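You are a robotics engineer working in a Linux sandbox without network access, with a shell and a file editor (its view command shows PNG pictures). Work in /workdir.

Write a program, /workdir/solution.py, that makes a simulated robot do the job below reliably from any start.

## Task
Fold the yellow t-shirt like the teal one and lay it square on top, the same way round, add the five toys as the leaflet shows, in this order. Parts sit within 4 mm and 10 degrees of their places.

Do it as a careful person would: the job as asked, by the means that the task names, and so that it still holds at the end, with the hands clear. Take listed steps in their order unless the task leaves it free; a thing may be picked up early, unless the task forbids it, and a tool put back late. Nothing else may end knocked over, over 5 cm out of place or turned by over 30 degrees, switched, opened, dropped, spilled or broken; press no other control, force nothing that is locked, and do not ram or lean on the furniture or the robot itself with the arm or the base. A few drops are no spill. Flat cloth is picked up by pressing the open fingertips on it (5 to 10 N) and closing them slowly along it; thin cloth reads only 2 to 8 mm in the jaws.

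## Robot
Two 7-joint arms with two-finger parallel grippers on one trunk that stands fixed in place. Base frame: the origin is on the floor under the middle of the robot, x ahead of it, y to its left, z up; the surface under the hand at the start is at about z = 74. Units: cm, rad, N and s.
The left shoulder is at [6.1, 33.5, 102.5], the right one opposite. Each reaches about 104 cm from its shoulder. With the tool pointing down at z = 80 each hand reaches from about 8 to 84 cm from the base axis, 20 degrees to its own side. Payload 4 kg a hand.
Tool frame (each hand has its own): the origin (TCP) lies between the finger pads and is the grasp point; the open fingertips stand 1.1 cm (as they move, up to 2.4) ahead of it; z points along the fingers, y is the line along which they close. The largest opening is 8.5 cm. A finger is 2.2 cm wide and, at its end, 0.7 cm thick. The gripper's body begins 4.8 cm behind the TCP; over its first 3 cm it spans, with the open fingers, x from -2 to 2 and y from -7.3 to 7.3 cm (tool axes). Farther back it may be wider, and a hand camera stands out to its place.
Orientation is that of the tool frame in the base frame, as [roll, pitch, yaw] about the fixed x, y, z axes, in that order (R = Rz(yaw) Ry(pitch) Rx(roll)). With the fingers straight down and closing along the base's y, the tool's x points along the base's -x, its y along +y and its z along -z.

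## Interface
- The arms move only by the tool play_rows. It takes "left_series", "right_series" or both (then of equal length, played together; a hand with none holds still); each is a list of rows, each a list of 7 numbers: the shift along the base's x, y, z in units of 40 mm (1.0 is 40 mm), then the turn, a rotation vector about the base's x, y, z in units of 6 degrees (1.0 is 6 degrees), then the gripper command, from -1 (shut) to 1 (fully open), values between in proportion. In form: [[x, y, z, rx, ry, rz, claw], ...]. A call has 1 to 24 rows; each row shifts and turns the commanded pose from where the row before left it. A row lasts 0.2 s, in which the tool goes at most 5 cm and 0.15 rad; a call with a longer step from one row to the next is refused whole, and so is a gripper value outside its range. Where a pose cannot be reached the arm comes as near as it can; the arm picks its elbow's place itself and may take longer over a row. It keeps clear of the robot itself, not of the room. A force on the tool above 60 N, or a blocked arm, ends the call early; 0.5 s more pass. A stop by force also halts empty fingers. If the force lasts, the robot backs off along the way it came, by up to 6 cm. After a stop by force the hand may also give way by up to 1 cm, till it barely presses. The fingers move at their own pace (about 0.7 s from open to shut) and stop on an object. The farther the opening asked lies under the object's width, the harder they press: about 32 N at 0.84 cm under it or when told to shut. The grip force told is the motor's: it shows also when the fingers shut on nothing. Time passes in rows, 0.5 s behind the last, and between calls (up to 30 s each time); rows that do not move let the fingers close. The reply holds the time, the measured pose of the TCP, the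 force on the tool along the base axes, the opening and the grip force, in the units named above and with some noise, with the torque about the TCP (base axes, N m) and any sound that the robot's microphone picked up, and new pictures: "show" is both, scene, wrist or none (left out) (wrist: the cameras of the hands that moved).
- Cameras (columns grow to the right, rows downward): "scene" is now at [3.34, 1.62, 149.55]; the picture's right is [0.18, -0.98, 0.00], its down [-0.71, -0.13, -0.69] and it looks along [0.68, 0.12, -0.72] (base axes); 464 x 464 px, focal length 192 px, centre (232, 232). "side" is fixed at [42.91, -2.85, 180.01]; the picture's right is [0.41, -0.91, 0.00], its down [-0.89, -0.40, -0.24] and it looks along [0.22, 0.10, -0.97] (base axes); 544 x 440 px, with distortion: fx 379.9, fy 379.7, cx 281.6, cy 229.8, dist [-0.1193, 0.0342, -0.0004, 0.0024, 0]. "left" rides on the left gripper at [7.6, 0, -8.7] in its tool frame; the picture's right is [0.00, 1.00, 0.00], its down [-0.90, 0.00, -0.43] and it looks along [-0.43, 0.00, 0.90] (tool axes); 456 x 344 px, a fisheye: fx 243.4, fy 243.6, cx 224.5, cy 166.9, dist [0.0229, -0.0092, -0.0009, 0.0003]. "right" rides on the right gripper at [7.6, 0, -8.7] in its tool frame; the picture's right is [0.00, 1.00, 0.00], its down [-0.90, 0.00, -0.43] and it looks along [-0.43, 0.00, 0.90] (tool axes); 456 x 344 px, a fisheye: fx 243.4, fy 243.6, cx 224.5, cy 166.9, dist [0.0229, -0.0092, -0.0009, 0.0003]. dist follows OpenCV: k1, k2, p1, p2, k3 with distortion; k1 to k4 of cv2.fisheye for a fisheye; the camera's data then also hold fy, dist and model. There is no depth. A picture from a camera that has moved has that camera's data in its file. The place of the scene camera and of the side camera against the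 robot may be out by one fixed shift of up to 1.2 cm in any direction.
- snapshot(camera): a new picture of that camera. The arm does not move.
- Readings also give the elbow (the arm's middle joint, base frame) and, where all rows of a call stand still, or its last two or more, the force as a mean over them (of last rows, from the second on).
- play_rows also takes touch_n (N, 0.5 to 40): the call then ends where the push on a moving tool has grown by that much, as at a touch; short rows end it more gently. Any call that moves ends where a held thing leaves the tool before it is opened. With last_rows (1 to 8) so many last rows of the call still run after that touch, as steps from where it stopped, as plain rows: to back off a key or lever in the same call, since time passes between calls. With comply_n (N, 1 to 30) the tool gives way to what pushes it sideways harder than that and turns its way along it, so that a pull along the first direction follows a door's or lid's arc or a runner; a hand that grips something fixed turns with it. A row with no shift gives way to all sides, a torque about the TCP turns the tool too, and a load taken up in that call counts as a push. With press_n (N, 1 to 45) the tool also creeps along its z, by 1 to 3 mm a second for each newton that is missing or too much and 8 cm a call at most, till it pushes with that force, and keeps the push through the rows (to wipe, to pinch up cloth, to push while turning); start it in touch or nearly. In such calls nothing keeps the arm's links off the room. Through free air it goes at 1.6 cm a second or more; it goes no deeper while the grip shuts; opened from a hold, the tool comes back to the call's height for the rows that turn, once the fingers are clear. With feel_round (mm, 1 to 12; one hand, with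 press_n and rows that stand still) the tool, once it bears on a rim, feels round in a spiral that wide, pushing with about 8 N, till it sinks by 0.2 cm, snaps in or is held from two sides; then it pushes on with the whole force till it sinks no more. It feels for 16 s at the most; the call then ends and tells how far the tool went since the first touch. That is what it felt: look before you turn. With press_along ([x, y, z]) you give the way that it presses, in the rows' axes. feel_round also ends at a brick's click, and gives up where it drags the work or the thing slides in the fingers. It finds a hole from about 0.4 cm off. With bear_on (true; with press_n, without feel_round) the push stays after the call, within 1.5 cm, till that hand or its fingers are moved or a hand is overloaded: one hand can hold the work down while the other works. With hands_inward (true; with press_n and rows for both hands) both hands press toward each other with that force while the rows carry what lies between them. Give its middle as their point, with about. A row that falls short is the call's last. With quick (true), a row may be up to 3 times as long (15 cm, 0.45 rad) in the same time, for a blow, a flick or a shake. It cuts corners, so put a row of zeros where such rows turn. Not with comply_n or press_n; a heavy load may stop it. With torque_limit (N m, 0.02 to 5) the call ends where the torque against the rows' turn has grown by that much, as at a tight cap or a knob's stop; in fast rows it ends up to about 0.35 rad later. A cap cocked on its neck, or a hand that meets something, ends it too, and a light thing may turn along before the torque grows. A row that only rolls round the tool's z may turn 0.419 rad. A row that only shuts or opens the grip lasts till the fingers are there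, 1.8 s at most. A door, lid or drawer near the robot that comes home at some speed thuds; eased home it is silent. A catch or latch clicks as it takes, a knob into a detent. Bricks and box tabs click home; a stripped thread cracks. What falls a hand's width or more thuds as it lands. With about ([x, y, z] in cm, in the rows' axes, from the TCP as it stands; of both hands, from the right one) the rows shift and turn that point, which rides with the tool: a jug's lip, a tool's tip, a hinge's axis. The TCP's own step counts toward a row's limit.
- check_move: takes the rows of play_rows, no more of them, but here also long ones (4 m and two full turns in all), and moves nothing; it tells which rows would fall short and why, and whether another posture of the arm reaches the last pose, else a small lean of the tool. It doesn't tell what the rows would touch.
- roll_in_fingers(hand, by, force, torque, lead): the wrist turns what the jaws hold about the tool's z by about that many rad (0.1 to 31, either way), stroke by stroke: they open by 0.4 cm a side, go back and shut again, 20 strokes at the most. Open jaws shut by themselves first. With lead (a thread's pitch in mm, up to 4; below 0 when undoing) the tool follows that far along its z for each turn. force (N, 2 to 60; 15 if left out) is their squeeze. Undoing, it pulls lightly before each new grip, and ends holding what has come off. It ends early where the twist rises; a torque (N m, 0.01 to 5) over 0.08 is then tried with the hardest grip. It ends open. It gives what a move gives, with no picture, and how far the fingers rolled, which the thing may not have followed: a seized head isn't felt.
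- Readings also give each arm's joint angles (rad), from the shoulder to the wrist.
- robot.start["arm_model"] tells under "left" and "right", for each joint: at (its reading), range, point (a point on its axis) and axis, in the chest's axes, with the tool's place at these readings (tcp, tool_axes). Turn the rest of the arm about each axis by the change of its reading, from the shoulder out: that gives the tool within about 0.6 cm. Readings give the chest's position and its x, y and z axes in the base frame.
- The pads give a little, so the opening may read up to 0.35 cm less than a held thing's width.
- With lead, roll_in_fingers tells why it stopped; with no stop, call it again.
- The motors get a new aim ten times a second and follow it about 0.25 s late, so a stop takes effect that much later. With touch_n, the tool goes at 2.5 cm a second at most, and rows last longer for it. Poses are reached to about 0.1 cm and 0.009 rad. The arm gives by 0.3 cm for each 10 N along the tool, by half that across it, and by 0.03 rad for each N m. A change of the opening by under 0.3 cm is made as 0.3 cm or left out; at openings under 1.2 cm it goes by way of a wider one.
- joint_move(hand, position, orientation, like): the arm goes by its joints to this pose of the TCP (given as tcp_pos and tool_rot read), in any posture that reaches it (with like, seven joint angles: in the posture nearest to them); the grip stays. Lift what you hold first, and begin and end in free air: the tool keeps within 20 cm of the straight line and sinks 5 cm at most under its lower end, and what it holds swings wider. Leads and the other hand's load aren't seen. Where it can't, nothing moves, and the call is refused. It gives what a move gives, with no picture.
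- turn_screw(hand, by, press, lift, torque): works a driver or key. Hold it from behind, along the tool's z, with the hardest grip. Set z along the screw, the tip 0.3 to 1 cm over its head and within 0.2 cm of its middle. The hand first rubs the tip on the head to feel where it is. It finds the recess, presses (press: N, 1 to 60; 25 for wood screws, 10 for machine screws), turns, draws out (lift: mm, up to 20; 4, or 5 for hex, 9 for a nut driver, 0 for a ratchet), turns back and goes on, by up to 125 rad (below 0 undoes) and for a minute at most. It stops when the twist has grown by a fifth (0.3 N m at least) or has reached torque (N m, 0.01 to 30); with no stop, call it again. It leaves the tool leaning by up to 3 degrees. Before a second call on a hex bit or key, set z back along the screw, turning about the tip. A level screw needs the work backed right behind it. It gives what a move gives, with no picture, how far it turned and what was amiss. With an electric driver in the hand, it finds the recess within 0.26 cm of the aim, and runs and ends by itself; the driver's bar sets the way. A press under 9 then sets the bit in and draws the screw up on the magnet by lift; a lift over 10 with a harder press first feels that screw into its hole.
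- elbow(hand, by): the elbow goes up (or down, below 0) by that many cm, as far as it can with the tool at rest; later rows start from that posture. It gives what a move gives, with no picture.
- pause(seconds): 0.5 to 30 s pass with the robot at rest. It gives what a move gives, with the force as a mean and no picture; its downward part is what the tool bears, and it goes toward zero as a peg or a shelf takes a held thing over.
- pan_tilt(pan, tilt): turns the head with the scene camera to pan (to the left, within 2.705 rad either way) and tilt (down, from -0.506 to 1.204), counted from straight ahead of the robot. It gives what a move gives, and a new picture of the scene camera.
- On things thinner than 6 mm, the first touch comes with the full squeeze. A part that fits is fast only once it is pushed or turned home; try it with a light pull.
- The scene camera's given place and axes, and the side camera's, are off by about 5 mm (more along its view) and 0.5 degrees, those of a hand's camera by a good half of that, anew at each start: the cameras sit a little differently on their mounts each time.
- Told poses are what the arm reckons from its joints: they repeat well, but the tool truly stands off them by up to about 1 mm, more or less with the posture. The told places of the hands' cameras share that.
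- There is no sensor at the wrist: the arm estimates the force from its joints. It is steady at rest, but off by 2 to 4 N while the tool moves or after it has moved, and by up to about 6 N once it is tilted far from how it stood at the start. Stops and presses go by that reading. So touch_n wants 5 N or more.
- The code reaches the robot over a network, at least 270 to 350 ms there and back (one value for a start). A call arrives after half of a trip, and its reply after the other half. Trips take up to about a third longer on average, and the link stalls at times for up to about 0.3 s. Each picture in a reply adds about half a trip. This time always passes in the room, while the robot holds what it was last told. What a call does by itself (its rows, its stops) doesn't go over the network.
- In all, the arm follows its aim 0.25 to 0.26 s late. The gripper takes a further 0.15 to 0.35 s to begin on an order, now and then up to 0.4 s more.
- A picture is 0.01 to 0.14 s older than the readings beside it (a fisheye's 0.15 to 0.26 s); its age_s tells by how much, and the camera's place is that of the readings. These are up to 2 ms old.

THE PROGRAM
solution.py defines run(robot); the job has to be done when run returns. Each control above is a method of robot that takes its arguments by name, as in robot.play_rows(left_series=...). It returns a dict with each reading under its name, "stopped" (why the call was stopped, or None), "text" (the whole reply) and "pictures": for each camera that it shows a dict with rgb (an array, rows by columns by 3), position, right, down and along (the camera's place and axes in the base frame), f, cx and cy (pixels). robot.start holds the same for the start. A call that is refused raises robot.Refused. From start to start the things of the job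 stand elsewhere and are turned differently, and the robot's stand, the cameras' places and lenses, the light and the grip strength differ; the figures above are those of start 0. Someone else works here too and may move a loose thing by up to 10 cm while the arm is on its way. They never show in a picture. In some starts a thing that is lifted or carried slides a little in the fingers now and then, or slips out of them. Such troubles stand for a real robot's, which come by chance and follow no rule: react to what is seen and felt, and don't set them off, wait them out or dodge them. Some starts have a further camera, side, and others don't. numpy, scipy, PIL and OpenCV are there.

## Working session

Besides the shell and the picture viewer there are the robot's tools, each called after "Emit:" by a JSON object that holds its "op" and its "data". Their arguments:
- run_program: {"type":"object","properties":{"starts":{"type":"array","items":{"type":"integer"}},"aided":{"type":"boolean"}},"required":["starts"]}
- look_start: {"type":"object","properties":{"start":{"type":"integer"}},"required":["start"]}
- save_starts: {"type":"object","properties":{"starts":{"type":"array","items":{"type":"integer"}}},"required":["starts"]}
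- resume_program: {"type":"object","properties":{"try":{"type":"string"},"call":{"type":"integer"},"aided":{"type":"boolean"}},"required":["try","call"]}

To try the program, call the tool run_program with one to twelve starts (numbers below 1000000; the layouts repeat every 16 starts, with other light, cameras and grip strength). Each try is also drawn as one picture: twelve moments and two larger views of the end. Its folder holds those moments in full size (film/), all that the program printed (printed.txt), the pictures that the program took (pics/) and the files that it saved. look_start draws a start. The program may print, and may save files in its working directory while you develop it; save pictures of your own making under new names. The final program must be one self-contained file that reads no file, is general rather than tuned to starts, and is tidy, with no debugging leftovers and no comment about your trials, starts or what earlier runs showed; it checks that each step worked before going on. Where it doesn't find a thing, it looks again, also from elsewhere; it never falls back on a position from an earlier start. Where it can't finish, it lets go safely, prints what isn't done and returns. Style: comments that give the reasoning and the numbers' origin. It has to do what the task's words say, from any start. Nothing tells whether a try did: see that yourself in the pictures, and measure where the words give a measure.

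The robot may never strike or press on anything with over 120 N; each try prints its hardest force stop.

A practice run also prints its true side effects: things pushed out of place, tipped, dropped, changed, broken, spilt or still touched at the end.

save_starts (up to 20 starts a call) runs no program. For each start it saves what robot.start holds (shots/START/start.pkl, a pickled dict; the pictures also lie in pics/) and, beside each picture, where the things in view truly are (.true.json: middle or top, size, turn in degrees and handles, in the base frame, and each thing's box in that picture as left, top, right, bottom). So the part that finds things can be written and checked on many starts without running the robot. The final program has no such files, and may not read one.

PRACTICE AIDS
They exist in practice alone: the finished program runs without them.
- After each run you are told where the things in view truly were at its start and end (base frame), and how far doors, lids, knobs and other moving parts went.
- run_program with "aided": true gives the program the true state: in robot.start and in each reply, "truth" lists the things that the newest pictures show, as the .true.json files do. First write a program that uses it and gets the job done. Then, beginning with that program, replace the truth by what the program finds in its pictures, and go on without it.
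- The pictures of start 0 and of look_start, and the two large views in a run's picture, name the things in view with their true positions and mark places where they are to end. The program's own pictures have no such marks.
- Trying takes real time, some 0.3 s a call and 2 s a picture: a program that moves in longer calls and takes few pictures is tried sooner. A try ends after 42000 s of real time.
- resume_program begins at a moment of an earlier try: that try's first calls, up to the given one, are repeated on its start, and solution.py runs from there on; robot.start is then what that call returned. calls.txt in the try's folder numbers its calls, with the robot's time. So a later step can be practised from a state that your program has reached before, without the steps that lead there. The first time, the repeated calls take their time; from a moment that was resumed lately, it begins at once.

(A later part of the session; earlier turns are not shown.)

```bash
cd /workdir; ls dev dev/src; wc -l dev/src/*.py
```

```text
dev:
base.py
base2.py
build.py
cam.py
colstat.py
e1.py
e2.py
e3.py
e4.py
e5.py
jr.py
mock.py
mock2.py
mont.py
old_e_toys_015.py
pin.sh
rep.py
sol.py
src
stage.py
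t_cal.py
t_cloth.py
t_col.py
t_find.py
t_hand.py
t_holes.py
t_neck.py
tl.sh
x_dry.py
x_fold.py
x_ids.py
x_toys.py
x_var.py

dev/src:
a_base.py
b_seecloth.py
c_fold.py
d_seetoys.py
e_toys.py
z_dev.py
  294 dev/src/a_base.py
   91 dev/src/b_seecloth.py
  250 dev/src/c_fold.py
  182 dev/src/d_seetoys.py
  301 dev/src/e_toys.py
   14 dev/src/z_dev.py
 1132 total
```

```bash
cd /workdir; cat dev/src/a_base.py
```

```text
"""Fold the yellow t-shirt onto the teal one in the gift tray, then seat the five toys in the tray's block.

Lengths are cm and angles degrees, in the base frame. Sizes of things were measured on the things themselves;
where they lie is always taken from pictures.
"""
from collections import namedtuple
from itertools import product

import cv2
import numpy as np
from scipy import ndimage, optimize
from scipy.spatial.transform import Rotation

TABLE = 74.0
UP = np.array([0.0, 0.0, 1.0])
HANDS = ('left', 'right')


class Failed(Exception):
    """A step did not work and cannot be made good."""


# ---------------------------------------------------------------- geometry

def turned(axis, degrees):
    return Rotation.from_euler(axis, degrees, degrees=True).as_matrix()


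def tool(heading, lean):
    """Fingers down, hand camera on the side of the heading, fingertips leaning towards the heading."""
    return turned('z', heading) @ turned('y', -lean) @ np.diag([1.0, -1.0, -1.0])


def unit(vector):
    return vector / (np.linalg.norm(vector, axis=-1, keepdims=True) + 1e-9)


class Frame:
    """Axes on the table top: u along the yaw, v to the left of it, h up."""

    def __init__(self, origin, yaw=0.0):
        self.origin = np.array([origin[0], origin[1], TABLE])
        self.yaw = float(yaw)
        self.axes = turned('z', yaw)

    def __call__(self, u, v, h=0.0):
        return self.origin + np.stack(np.broadcast_arrays(u, v, h), axis=-1) @ self.axes.T

    def local(self, point):
        return (np.asarray(point) - self.origin) @ self.axes

    def gap_to(self, other):
        """How far the worse of two points 20 cm apart lies from its twin in the other frame."""
        return max(np.linalg.norm(self(u, 0) - other(u, 0)) for u in (-10, 10))


# ---------------------------------------------------------------- cameras

class Picture:
    """A picture with the model of the camera that took it."""

    def __init__(self, data):
        self.rgb = np.float32(data['rgb']) / 255
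        self.hsv = cv2.cvtColor(cv2.GaussianBlur(self.rgb, (0, 0), 0.7), cv2.COLOR_RGB2HSV)
        self.axes = np.array([data['right'], data['down'], data['along']], float).T
        self.position = np.array(data['position'], float)
        self.focal = np.array([data['f'], data.get('fy', data['f'])])
        self.centre = np.array([data['cx'], data['cy']]) - 0.5      # array indices count from a pixel's middle
        self.fisheye = data['dist'] if data.get('model') == 'fisheye' else None

    def bent(self, angle):
        """Distance from the picture's centre, in focal lengths, of a ray at this angle to the optical axis."""
        if self.fisheye is None:
            return np.tan(np.minimum(angle, 1.5))
        return angle * (1 + sum(k * np.minimum(angle, 1.4) ** (2 * i + 2) for i, k in enumerate(self.fisheye)))

    def project(self, points):
        seen = (np.asarray(points) - self.position) @ self.axes
        across = np.linalg.norm(seen[..., :2], axis=-1, keepdims=True) + 1e-9
        return self.centre + self.focal * seen[..., :2] / across * self.bent(np.arctan2(across, seen[..., 2:]))

    def meet(self, pixel, z):
        """Where the ray of a pixel meets the level z."""
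        offset = (np.asarray(pixel, float) - self.centre) / self.focal
        angles = np.linspace(0, 1.4, 200)
        angle = np.interp(np.linalg.norm(offset), self.bent(angles), angles)
        ray = self.axes @ np.append(unit(offset) * np.sin(angle), np.cos(angle))
        return self.position + ray * (z - self.position[2]) / min(ray[2], -0.05)

    def colour(self, name):
        """Per pixel, from 0 to 1: how surely it has this colour."""
        hue, spread, least, most, darkest = COLOURS[name]
        h, s, v = cv2.split(self.hsv)
        if name == 'blue':      # the bottle has the table's hue, but a third more saturation or over
            least *= np.median(np.append(s[self.colour('table') > 0.5], 0.4))
        off = np.abs((h - hue + 180) % 360 - 180)
        ramps = ((spread - off) / 6, (s - least) / 0.1, (most - s) / 0.1, (v - darkest) / 0.08)
        return np.clip(np.min(ramps, axis=0) + 0.5, 0, 1)


# Hue, its spread, least and most saturation, least brightness. Light changes brightness a lot but hue by under
# 10 degrees, so the bounds lie midway between neighbouring colours.
COLOURS = {
    'yellow': (52, 14, 0.30, 2.0, 0.15),
    'orange': (26, 12, 0.55, 2.0, 0.15),
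    'red': (358, 12, 0.58, 2.0, 0.20),
    'pink': (326, 21, 0.30, 2.0, 0.08),
    'purple': (264, 22, 0.30, 2.0, 0.12),
    'blue': (213, 16, 1.33, 2.0, 0.15),
    'table': (214, 22, 0.27, 0.68, 0.10),
    'teal': (180, 17, 0.30, 2.0, 0.15),
    'green': (122, 38, 0.22, 2.0, 0.20),
    'white': (0, 360, -1.0, 0.20, 0.48),
}


def sample(image, pixels):
    """The image between its pixels; 0 outside it."""
    pixels = np.float32(pixels)
    flat = pixels.reshape(-1, pixels.shape[-2], 2)
    values = cv2.remap(image, flat[..., 0], flat[..., 1], cv2.INTER_LINEAR)
    return values.reshape(pixels.shape[:-1] + image.shape[2:])


class Plan:
    """A view from straight above of a level piece of a frame: rows run along u, columns along v."""

    def __init__(self, frame, u_range, v_range, h, cell):
        self.frame, self.cell = frame, cell
        self.u, self.v = np.arange(*u_range, cell), np.arange(*v_range, cell)
        self.points = frame(self.u[:, None], self.v[None, :], h)

    def of(self, picture, image):
        return sample(image, picture.project(self.points))

    def evidence(self, pictures, pro, contra):
        """From +1 (shows a colour of pro) to -1 (one of contra); 0 where hidden by something else or out of view."""
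        total = sum(self.of(p, sum(map(p.colour, pro)) - sum(map(p.colour, contra))) for p in pictures)
        return np.clip(total, -1, 1)

    def fit(self, evidence, outline, yaws):
        """The frame in which an outline covers the most evidence, and the mean evidence under it (1 at best)."""
        size = int(np.linalg.norm(outline, axis=1).max() / self.cell) + 2

        def stencil(yaw):
            corners = outline @ turned('z', yaw)[:2, :2].T / self.cell + size
            mask = np.zeros((2 * size + 1, 2 * size + 1), np.float32)
            return cv2.fillPoly(mask, [np.int32(corners[:, ::-1] * 16)], 1.0, shift=4)

        def best_place(yaw):
            score = cv2.filter2D(evidence, -1, stencil(yaw), borderType=cv2.BORDER_CONSTANT)
            return score.max(), *np.unravel_index(score.argmax(), score.shape), yaw

        inside = np.argwhere(stencil(0) > 0) - size
        smooth = cv2.GaussianBlur(evidence, (0, 0), 1.0)

        def mean_under(pose, image=smooth):
            cells = inside @ turned('z', pose[2])[:2, :2].T + pose[:2]
            return ndimage.map_coordinates(image, cells.T, order=1).mean()

        start = np.array(max(map(best_place, yaws))[1:], float)
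        simplex = np.vstack([start, start + np.eye(3)])
        row, column, yaw = pose = optimize.minimize(lambda pose: -mean_under(pose), start, method='Nelder-Mead',
                                                    options={'initial_simplex': simplex, 'xatol': 0.05}).x
        origin = self.frame(self.u[0] + row * self.cell, self.v[0] + column * self.cell)
        return Frame(origin, self.frame.yaw + yaw), mean_under(pose, evidence)


def mirrored(left_half):
    """A closed outline from the (u, v) corners of its left half."""
    half = np.array(left_half, float)
    return np.vstack([half, half[::-1] * [1, -1]])


def largest_patch(mask):
    labels, count = ndimage.label(mask)
    if count == 0:
        return mask
    return ndimage.binary_fill_holes(labels == 1 + np.bincount(labels.ravel())[1:].argmax())


# ---------------------------------------------------------------- arms

Goal = namedtuple('Goal', 'at turn gap', defaults=(None, None, None))      # place, orientation, opening; None keeps it

OPEN = 8.5
SHOULDERS = {'left': np.array([6.1, 33.5, 102.5]), 'right': np.array([6.1, -33.5, 102.5])}
WRIST = np.array([0, 0, -31.0])         # in the tool frame, from the arm model
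WRIST_REACH = 71.0                      # the stretched arm spans 73.5
WRIST_NEAREST = 26.5                    # the elbow's end stop keeps the wrist 24 from the shoulder
POSTURE = {'left': [0.1, 0.5, 0.0, 1.5, 0.0, 0.8, -0.1], 'right': [-0.3, 0.5, -0.7, 1.8, 0.1, 0.5, 0.2]}   # elbows up
CAMERA = np.array([7.6, 0, -8.7])
CAMERA_AXIS = unit(np.array([-0.43, 0, 0.90]))
TCP = np.zeros(3)
FINGERTIP = np.array([-1.1, 0, 2.4])    # the corner of the shut fingers that a leaning tool holds cloth with


def wrist_distance(hand, at, turn, point=FINGERTIP):
    return np.linalg.norm(at + turn @ (WRIST - point) - SHOULDERS[hand])


def least_lean(hand, at, heading, lean, point=FINGERTIP):
    """Leaning brings the wrist nearer to the shoulder: the least lean, from this one on, that reaches the place."""
    for lean in range(int(lean), 80):
        if wrist_distance(hand, at, tool(heading, lean), point) < WRIST_REACH:
            break
    return lean


class Arms:
    """Moves in straight legs. A leg is a dict of a Goal per hand, which places self.point of that tool."""

    def __init__(self, robot):
        self.robot, self.now = robot, robot.start
        self.point = FINGERTIP
        self.gap = {hand: self.opening(hand) for hand in HANDS}

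    def turn(self, hand):
        return Rotation.from_euler('xyz', self.now[hand + '_tool_rot']).as_matrix()

    def at(self, hand):
        return np.array(self.now[hand + '_tcp_pos']) + self.turn(hand) @ self.point

    def opening(self, hand):
        return self.now[hand + '_opening']

    def rows(self, legs, step, swing):
        """The rows of play_rows for each hand that moves, and where each hand ends."""
        hands = [hand for hand in HANDS if any(hand in leg for leg in legs)]
        here = {hand: Goal(self.at(hand), self.turn(hand), self.gap[hand]) for hand in hands}
        rows = {hand: [] for hand in hands}
        for leg in legs:
            there = {hand: Goal(*(old if new is None else new for old, new in zip(here[hand], leg.get(hand, Goal()))))
                     for hand in hands}
            spin = {hand: Rotation.from_matrix(there[hand].turn @ here[hand].turn.T).as_rotvec() for hand in hands}
            count = int(np.ceil(max(leg.get('rows', 1),
                                    *(np.linalg.norm(there[hand].at - here[hand].at) / step for hand in hands),
                                    *(np.linalg.norm(spin[hand]) / swing for hand in hands))))
            for hand in hands:
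                a, b, parts = here[hand], there[hand], np.linspace(0, 1, count + 1)
                tcp = [a.at + (b.at - a.at) * f - Rotation.from_rotvec(spin[hand] * f).apply(a.turn @ self.point)
                       for f in parts]
                for shift, f in zip(np.diff(tcp, axis=0), parts[1:]):
                    claw = np.clip((a.gap + (b.gap - a.gap) * f) / 4.26 - 1, -1, 1)
                    rows[hand].append([*map(float, shift / 4), *map(float, np.degrees(spin[hand]) / count / 6), float(claw)])
            here = there
        return rows, here

    def can(self, *legs):
        rows, _ = self.rows(legs, step=15, swing=0.6)
        return 'every row is in reach' in self.robot.check_move(**{h + '_series': r for h, r in rows.items()})['text']

    def attempt(self, *legs, step=3.5, **options):
        """Plays the legs, step cm a row at most. True if no call was stopped and the hands arrived."""
        rows, ends = self.rows(legs, step, swing=0.13)
        for first in range(0, max(map(len, rows.values())), 24):
            series = {hand + '_series': rows[hand][first:first + 24] for hand in rows}
            self.now = self.robot.play_rows(**series, show='none', **options)
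            joints(self.now, series)  # DEV
            self.gap.update({hand: (series[hand + '_series'][-1][6] + 1) * 4.26 for hand in rows})
            if self.now['stopped']:
                log('  stopped', self.now['stopped'])  # DEV
                return False
        # A press leaves the commanded pose up to 1 cm under the true one, hence the wide margin.
        return all(np.linalg.norm(self.at(hand) - ends[hand].at) < 1.6
                   and Rotation.from_matrix(self.turn(hand) @ ends[hand].turn.T).magnitude() < 0.1 for hand in rows)

    def move(self, *legs, **options):
        if not self.attempt(*legs, **options):
            log('  short', [l for l in self.now['text'].split('\n') if 'row' in l], [{h: np.round(g.at, 1) for h, g in l.items() if h != 'rows' and g.at is not None} for l in legs])  # DEV
            raise Failed(f"a move fell short ({self.now['stopped'] or 'out of reach'})")

    def swing(self, hand, goal):
        """By the joints, which also brings the arm back into its easy posture; straight if that finds no way."""
        try:
            self.now = self.robot.joint_move(hand=hand, position=(goal.at - goal.turn @ self.point).tolist(), like=POSTURE[hand],
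                                             orientation=Rotation.from_matrix(goal.turn).as_euler('xyz').tolist())
            joints(self.now, {hand + '_series': []})  # DEV
        except self.robot.Refused:
            log('  swing refused')  # DEV
            self.move({hand: goal})

    def viewpoint(self, hand, target, distance, heading=0.0, lean=25):
        """The hand's camera aimed at a target. At a lean of 25 it looks straight down; open fingers hide least."""
        sight = CAMERA + distance * CAMERA_AXIS
        turn = tool(heading, least_lean(hand, target, heading, lean, sight))
        return Goal(target + turn @ (self.point - sight), turn, OPEN)

    def picture(self, camera, tag=''):  # DEV
        reply = self.robot.snapshot(camera=camera)  # DEV
        keep({**reply, 'now': self.now}, camera, tag)  # DEV
        return Picture(reply['pictures'][camera])  # DEV
    #FINAL def picture(self, camera):
    #FINAL     return Picture(self.robot.snapshot(camera=camera)['pictures'][camera])
```

```bash
cd /workdir; cat dev/src/e_toys.py
```

```text
# ---------------------------------------------------------------- the toys

LEAN = 15           # lets the hand camera see the toy between the fingers
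ABOVE = 15.0        # with the TCP this high, the fingertips pass 2 over the tallest toy
# A toy that falls far tips over and may roll off the table. So its foot is carried just over the table up to a
# place beside the tray, and only from there on 1.2 over the tray's wall.
LOW, HIGH = 1.0, TRAY_HEIGHT + 1.2
BESIDE_TRAY = list(product(range(-14, 17, 3), (-7, -12, -18)))
# Boxes in the block's frame: table, tray, shirts, and the strip behind the tray where the leaflet stands.
FIXTURES = np.array([[(-99, -99, -9), (99, 99, 0)], [(-14.6, -3.6, 0), (14.6, 28, TRAY_HEIGHT)],
                     [(-12, 5, 0), (12, 26, SHIRTS_TOP)], [(22, -19, 0), (50, 35, 27)]])
Leg = namedtuple('Leg', 'cost start end')


def hand_points(gap):
    """Corners of the fingers, their links, the gripper's body and the camera, in the tool frame."""
    side = gap / 2
    profile = [(1.1, side + 0.7, 2.2), (1.1, side + 1.4, -1), (1.4, side + 2.8, -3), (2, 7, -5), (2, 3.5, -5), (2, 0, -5),
               (2, 7, -8), (4.5, 3, -12), (4.5, 0, -12), (4.5, 3, -20), (4.5, 0, -20)]
    signs = np.array(list(product((-1, 1), repeat=3)))
    return np.vstack([(np.array(profile)[:, None] * signs[1::2]).reshape(-1, 3), CAMERA + 2 * signs])


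def at_height(goal, z):
    return goal._replace(at=np.append(goal.at[:2], z))


def over(goal, height=ABOVE):
    return at_height(goal, max(goal.at[2], TABLE + height))


class Packer:
    """Seats the toys with the right hand. A held toy's pose is given in the tool frame."""

    def __init__(self, arms, pile):
        self.arms = arms
        arms.move({'left': Goal(pile(-5, 36, 25), tool(-45, 30), OPEN)})
        arms.point = TCP
        self.camera = CAMERA
        self.block = Frame(pile(*BLOCK_FROM_PILE), pile.yaw)
        self.poses, self.loose = {}, list(TOYS)

    # ---- moving

    def here(self):
        return Goal(self.arms.at('right'), self.arms.turn('right'))

    def go(self, *goals, step=2.5):
        return self.arms.attempt(*({'right': goal} for goal in goals), step=step)

    def can(self, *goals):
        return self.arms.can(*({'right': goal} for goal in goals))

    def travel(self, goal):
        """Straight up out of the toys, then across to the goal or to a place over it."""
        if not self.go(over(self.here()), over(goal), step=3.5):
            log('  travel by joints', [l for l in self.arms.now['text'].split('\n') if 'row' in l])  # DEV
            # A joint is at its end. On a way by the joints the tool may sink by 5 cm.
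            self.go(over(self.here(), ABOVE + 7))
            self.arms.swing('right', over(goal, ABOVE + 7))
            self.arms.move({'right': over(goal)})

    def lower(self, z):
        """Goes down to this height or till it touches, and tells how far it stayed over it."""
        self.arms.attempt({'right': at_height(self.here(), z)}, step=0.5, touch_n=6)
        return self.here().at[2] - z

    def set_gap(self, gap):
        self.arms.attempt({'right': Goal(gap=gap)}, {'right': Goal(), 'rows': 2})

    # ---- looking

    def picture(self, tag):
        """The camera's told place strays by up to 3 mm against the tool, so it is reckoned from the tool at rest."""
        self.arms.now = self.arms.robot.pause(seconds=0.5)
        picture = self.arms.picture('right', tag)
        picture.position = self.here().at + self.here().turn @ self.camera
        return picture

    def look(self, target, distance, heading, lean):
        self.travel(self.arms.viewpoint('right', target, distance, self.block.yaw + heading, lean))
        return self.picture('look')

    def look_round(self):
        """Two pictures of the toys from opposite sides, and one from straight over the block."""
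        return [self.look(self.block(0, -15, 3), 30, 65, 35), self.look(self.block(0, -4, 3), 30, -80, 35),
                self.look(self.block(-2, 0, 3), 26, 0, 25)]

    def calibrate(self):
        """The camera sits some mm off its place on the hand, more than a hole allows; the empty holes show how much."""
        for _ in range(TRIES):
            pictures = self.look_round()
            self.block = find_block(pictures[-1], self.block)
            blocks, contrasts = zip(*(fit_holes(picture, find_block(picture, self.block), TOYS, 4) for picture in pictures))
            error = camera_error(pictures, blocks)
            places = np.array([block.origin - picture.axes @ error for block, picture in zip(blocks, pictures)])
            log('calibrate', error, np.array(contrasts), places.ravel(), [round(b.yaw, 2) for b in blocks]); truth('gift tray')  # DEV
            if min(contrasts) > 0.25 and np.ptp(places, axis=0).max() < 0.4:
                self.camera = self.camera - self.here().turn.T @ pictures[-1].axes @ error
                self.block = Frame(places[-1], blocks[-1].yaw)
                return
        raise Failed('the holes in the block are not to be seen')

    def survey(self):
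        """Looks where the block and all the toys are now."""
        pictures = self.look_round()
        # The next toy's hole is left out, since it may have been filled. Under three holes do not tell the turn well.
        for start in (self.block, find_block(pictures[-1], self.block)):
            block, contrast = fit_holes(pictures[-1], start, self.loose[1:] or self.loose, 3 if len(self.loose) > 3 else 2)
            log('block', block.origin, block.yaw, float(contrast))  # DEV
            if contrast > 0.35:
                self.block = block
                break
        self.loose = [toy for toy in TOYS if not is_seated(toy, self.block, pictures)]
        self.poses = {toy: Sighting(toy, pictures).search() if toy in self.loose
                      else Pose(self.block(toy.hole, 0, HOLE_FLOOR), UP) for toy in TOYS}
        # A toy that fell may have rolled off to the side, behind the tray or towards the robot.
        for u, v in ((-10, -32), (10, -32), (8, -8), (0, 15), (-12, -12), (-10, -50), (10, -50)):
            if not self.loose or self.poses[self.loose[0]] is not None:
                break
            pictures = pictures[-1:] + [self.look(self.block(u, v), 40, 0, 25)]
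            self.poses[self.loose[0]] = Sighting(self.loose[0], pictures).search()
        for toy in self.loose: p = self.poses[toy]; log('  pose', toy.name, *(() if p is None else (toy.middle(p), p.axis, Sighting(toy, pictures).likeness(p)))); truth(toy.name.replace('chalk', 'sidewalk chalk'))  # DEV

    def look_closely(self, toy):
        """The toy's exact pose, or None if it is no longer there."""
        pose = self.poses[toy]
        if pose.axis[2] == 1:
            self.travel(self.grasp(toy))
            sighting = Sighting(toy, [self.picture('hover')])
            pose = sighting.fit(pose, np.eye(3)[:2])
        else:
            sighting = Sighting(toy, [self.look(toy.middle(pose) + [1, side, 0], 24, 0, 25) for side in (-6, 6)])
            pose = sighting.fit_freely(pose)
        log('  close', toy.name, toy.middle(pose), pose.axis, sighting.likeness(pose)); truth(toy.name.replace('chalk', 'sidewalk chalk'))  # DEV
        return pose if sighting.likeness(pose) > 0.4 else None

    def body_end(self, toy, held, most):
        """How far up the held toy the hand camera sees the colour of its body. It gets less as the toy slides down."""
        picture, hand = self.picture('held'), self.here()
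        heights = np.arange(0, most, 0.1)
        front = held.foot + heights[:, None, None] * held.axis + CIRCLE[[0, 1, 2, 3, -3, -2, -1]] * toy.width / 2
        seen = sample(picture.colour(toy.body), picture.project(hand.at + front @ hand.turn.T)).mean(axis=1) > 0.4
        log('  body end', heights[seen].max(initial=0), self.arms.opening('right'), hand.at); truth(toy.name.replace('chalk', 'sidewalk chalk'))  # DEV
        return heights[seen].max(initial=0)

    # ---- planning

    def crowding(self, toy, goal, carried=()):
        """The sum over all other things of how far, squared, the hand and what it carries come nearer to them than 1 cm."""
        points = goal.at + np.vstack([hand_points(goal.gap or toy.width), *carried]) @ goal.turn.T
        local = self.block.local(points)[:, None]
        gaps = list(np.maximum(FIXTURES[:, 0] - local, local - FIXTURES[:, 1]).max(axis=2).min(axis=0))
        gaps += [other.distance(pose, points).min() for other, pose in self.poses.items() if other != toy and pose is not None]
        return np.sum(np.clip(1 - np.array(gaps), 0, 3) ** 2)

    def grasp(self, toy):
        """The roomiest grasp in reach: from above the toy's top if it stands, else from its side."""
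        pose = self.poses[toy]
        if pose.axis[2] > 0.7:
            # Near the top, so that a toy that slips down to the table comes clear of the fingers and is not dragged
            # against the light tray. The fingertips, 2.5 lower, must also end over the tray's wall.
            at = pose.foot + max(toy.height - 1.5, 5.9) * pose.axis
            tilt = Rotation.align_vectors([pose.axis], [UP])[0].as_matrix()
            options = [(Goal(at, tilt @ tool(heading, LEAN), toy.width + 2.2), abs(heading) / 600) for heading in range(-120, 121, 15)]
        else:
            # Leaning towards the toy's foot, the hand still comes from above once the toy is upright.
            options = []
            for along, roll, (heading, lean) in product((toy.height - 1.5, 5), (0, -20, 20), ((0, 65), (0, 78), (180, -50), (180, -65))):
                turn = upright_to(pose.axis) @ turned('z', roll) @ tool(heading, lean)
                at = pose.foot + along * pose.axis - turn[:, 2] * (2.9 - toy.width / 2)     # fingertips 0.5 over the table
                options.append((Goal(at, turn, toy.width + 2.6), (abs(roll) + abs(lean) - along) / 100))
        for goal, _ in sorted(options, key=lambda option: self.crowding(toy, option[0]) + option[1]):
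            if self.can(over(goal), goal):
                return goal
        raise Failed(f'the {toy.name} is out of reach')

    def upright_at(self, held, foot, heading=0):
        """The goal at which the held toy stands upright with its foot there."""
        turn = tool(self.block.yaw + heading, np.degrees(np.arctan2(held.axis[0], -held.axis[2])))
        return Goal(foot - turn @ held.foot, turn)

    def lowest_leg(self, toy, carried, start, end):
        """The level leg between the places over two goals that costs least in crowding, height and length."""
        spin = Rotation.from_matrix(end.turn @ start.turn.T).as_rotvec()
        length = np.linalg.norm(end.at - start.at)
        parts = np.linspace(0, 1, 3 + int(length / 2.5 + 3 * np.linalg.norm(spin)))
        turns = Rotation.from_rotvec(np.outer(parts, spin)).as_matrix() @ start.turn
        legs = []
        for rise in (0, 4, 7, 11):
            a, b = (at_height(goal, max(start.at[2], end.at[2]) + rise) for goal in (start, end))
            worst = max(self.crowding(toy, Goal(a.at + (b.at - a.at) * f, turn), carried) for f, turn in zip(parts, turns))
            legs.append(Leg(worst + 0.03 * rise + 0.002 * length, a, b))
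            if worst < 0.1:
                break
        return min(legs, key=lambda leg: leg.cost)

    # ---- handling

    def holds(self, toy):
        # Empty jaws go on to the opening asked, 0.5 under the toy's width; the pads give by 0.2 at most here.
        return toy.width - 0.35 < self.arms.opening('right') < toy.width + 0.3

    def pick(self, toy):
        """Grips the toy and returns its pose in the hand, or None."""
        self.poses[toy] = pose = self.look_closely(toy)
        if pose is None:
            return None
        grasp = self.grasp(toy)
        self.travel(grasp)
        log('  grasp', grasp.at, np.degrees(Rotation.from_matrix(grasp.turn).as_euler('xyz')), float(self.crowding(toy, grasp)))  # DEV
        if self.lower(grasp.at[2]) > 0.6:
            return None
        self.set_gap(toy.width - 0.5)       # about 20 N; the toys are thin plastic, card and chalk
        info(self.arms, '  grip')  # DEV
        hand = self.here()
        held = Pose((pose.foot - hand.at) @ hand.turn * [1, 0, 1], unit(pose.axis @ hand.turn * [1, 0, 1]))   # the pads centre it
        return held if self.holds(toy) else None

    def insert(self, toy, held):
        """Carries the toy to its hole and lowers it in; if that does not work, it stands it beside the tray."""
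        gripped = self.body_end(toy, held, toy.height + 3)

        def slide():
            return gripped - self.body_end(toy, held, gripped + 0.3)

        carried = toy.rings(held, [0, 3, 6])[:, ::3]
        start = self.here()._replace(at=self.here().at + LOW * UP)
        hole = self.upright_at(held, self.block(toy.hole, 0, HIGH))
        if sabotage(self, toy, held, hole): return  # DEV
        ways = []
        for spot in [self.block.local(self.poses[toy].foot)[:2], *BESIDE_TRAY]:
            beside = self.upright_at(held, self.block(*spot, LOW))
            first, last = self.lowest_leg(toy, carried, start, beside), self.lowest_leg(toy, carried, beside, hole)
            # A short last leg also keeps the toy from passing over other holes, into which it might slip.
            ways.append((first.cost + 3 * (last.cost + self.crowding(toy, beside, carried)), first, beside, last))
        cost, first, beside, last = min(ways, key=lambda way: way[0])
        log('  way', float(cost), first.start.at, first.end.at, last.start.at, last.end.at)  # DEV
        if self.go(first.start, first.end, last.start) and slide() < 0.7 and self.go(last.end):
            self.picture('above'); truth(toy.name.replace('chalk', 'sidewalk chalk'))  # DEV
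            if self.seat(toy, at_height(hole, hole.at[2] - HIGH + HOLE_FLOOR), slide):
                return
            # It may have slid down to the fingertips, and must clear the wall even then.
            self.go(*(over(goal, hole.at[2] + 3 - TABLE) for goal in (last.end, last.start)))
        if self.holds(toy):
            self.lower(beside.at[2] - LOW - 0.5)
            info(self.arms, '  set down')  # DEV

    def seat(self, toy, goal, slide):
        """Lowers the toy into its hole. True once it is in, or has left the fingers."""
        # A hole takes the toy from 0.3 off. Rubbing it round the rim would tilt it and drag the tray, so it is
        # lifted and tried again a little aside.
        for aside in (np.zeros(3), *0.35 * CIRCLE[[9, 27, 3, 21, 15, 33]]):
            if aside.any():
                z = self.here().at[2] + 0.8
                self.go(at_height(self.here(), z), at_height(goal._replace(at=goal.at + aside), z), step=0.5)
            short = self.lower(goal.at[2] - 0.2)
            info(self.arms, f'  in {short:.2f}')  # DEV
            if short < 1.4 or not self.holds(toy) or short - slide() < 1.4:       # the rim is 2.5 over the floor
                return True
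        return False

    def stand(self, toy, held):
        """Turns a toy that had fallen over upright and stands it on a free spot beside the tray."""
        carried = toy.rings(held, [0, 3, 6])[:, ::3]
        start = self.here()._replace(at=self.here().at + 4 * UP)

        def cost(end):
            spin = Rotation.from_matrix(end.turn @ start.turn.T).magnitude()
            return self.crowding(toy, end._replace(gap=toy.width + 2.2), carried) + 0.005 * np.linalg.norm(end.at - start.at) + 0.05 * spin

        ends = [self.upright_at(held, self.block(u, v, LOW), heading)
                for (u, v), heading in product(BESIDE_TRAY, range(-180, 180, 30)) if u > -10 and v < -10]
        ends = [end for end in ends if WRIST_NEAREST + 3 < wrist_distance('right', end.at, end.turn, TCP) < WRIST_REACH - 3]
        for end in sorted(ends, key=cost)[:40]:
            leg = self.lowest_leg(toy, carried, start, end)
            if self.can(leg.start, leg.end, end, over(end)):
                log('  stand', float(cost(end)), float(leg.cost), leg.start.at, leg.end.at, end.at, np.degrees(Rotation.from_matrix(end.turn).as_euler('xyz')))  # DEV
                if self.go(leg.start, leg.end):
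                    self.lower(end.at[2] - LOW - 1)
                info(self.arms, '  stood')  # DEV
                return
        raise Failed(f'there is no room to stand the {toy.name} up')

    def run(self):
        """Each round looks afresh, so it makes no difference whether a toy was moved, slipped or fell."""
        self.calibrate()
        for _ in range(4 * len(TOYS)):
            self.survey()
            if not self.loose:
                return
            toy = self.loose[0]
            if self.poses[toy] is None:
                raise Failed(f'the {toy.name} is not to be found')
            held = self.pick(toy)
            if held is not None:
                (self.insert if self.poses[toy].axis[2] == 1 else self.stand)(toy, held)
            self.set_gap(max(self.arms.gap['right'], toy.width + 1.4))
        raise Failed(f'the {toy.name} would not go into its hole')
```

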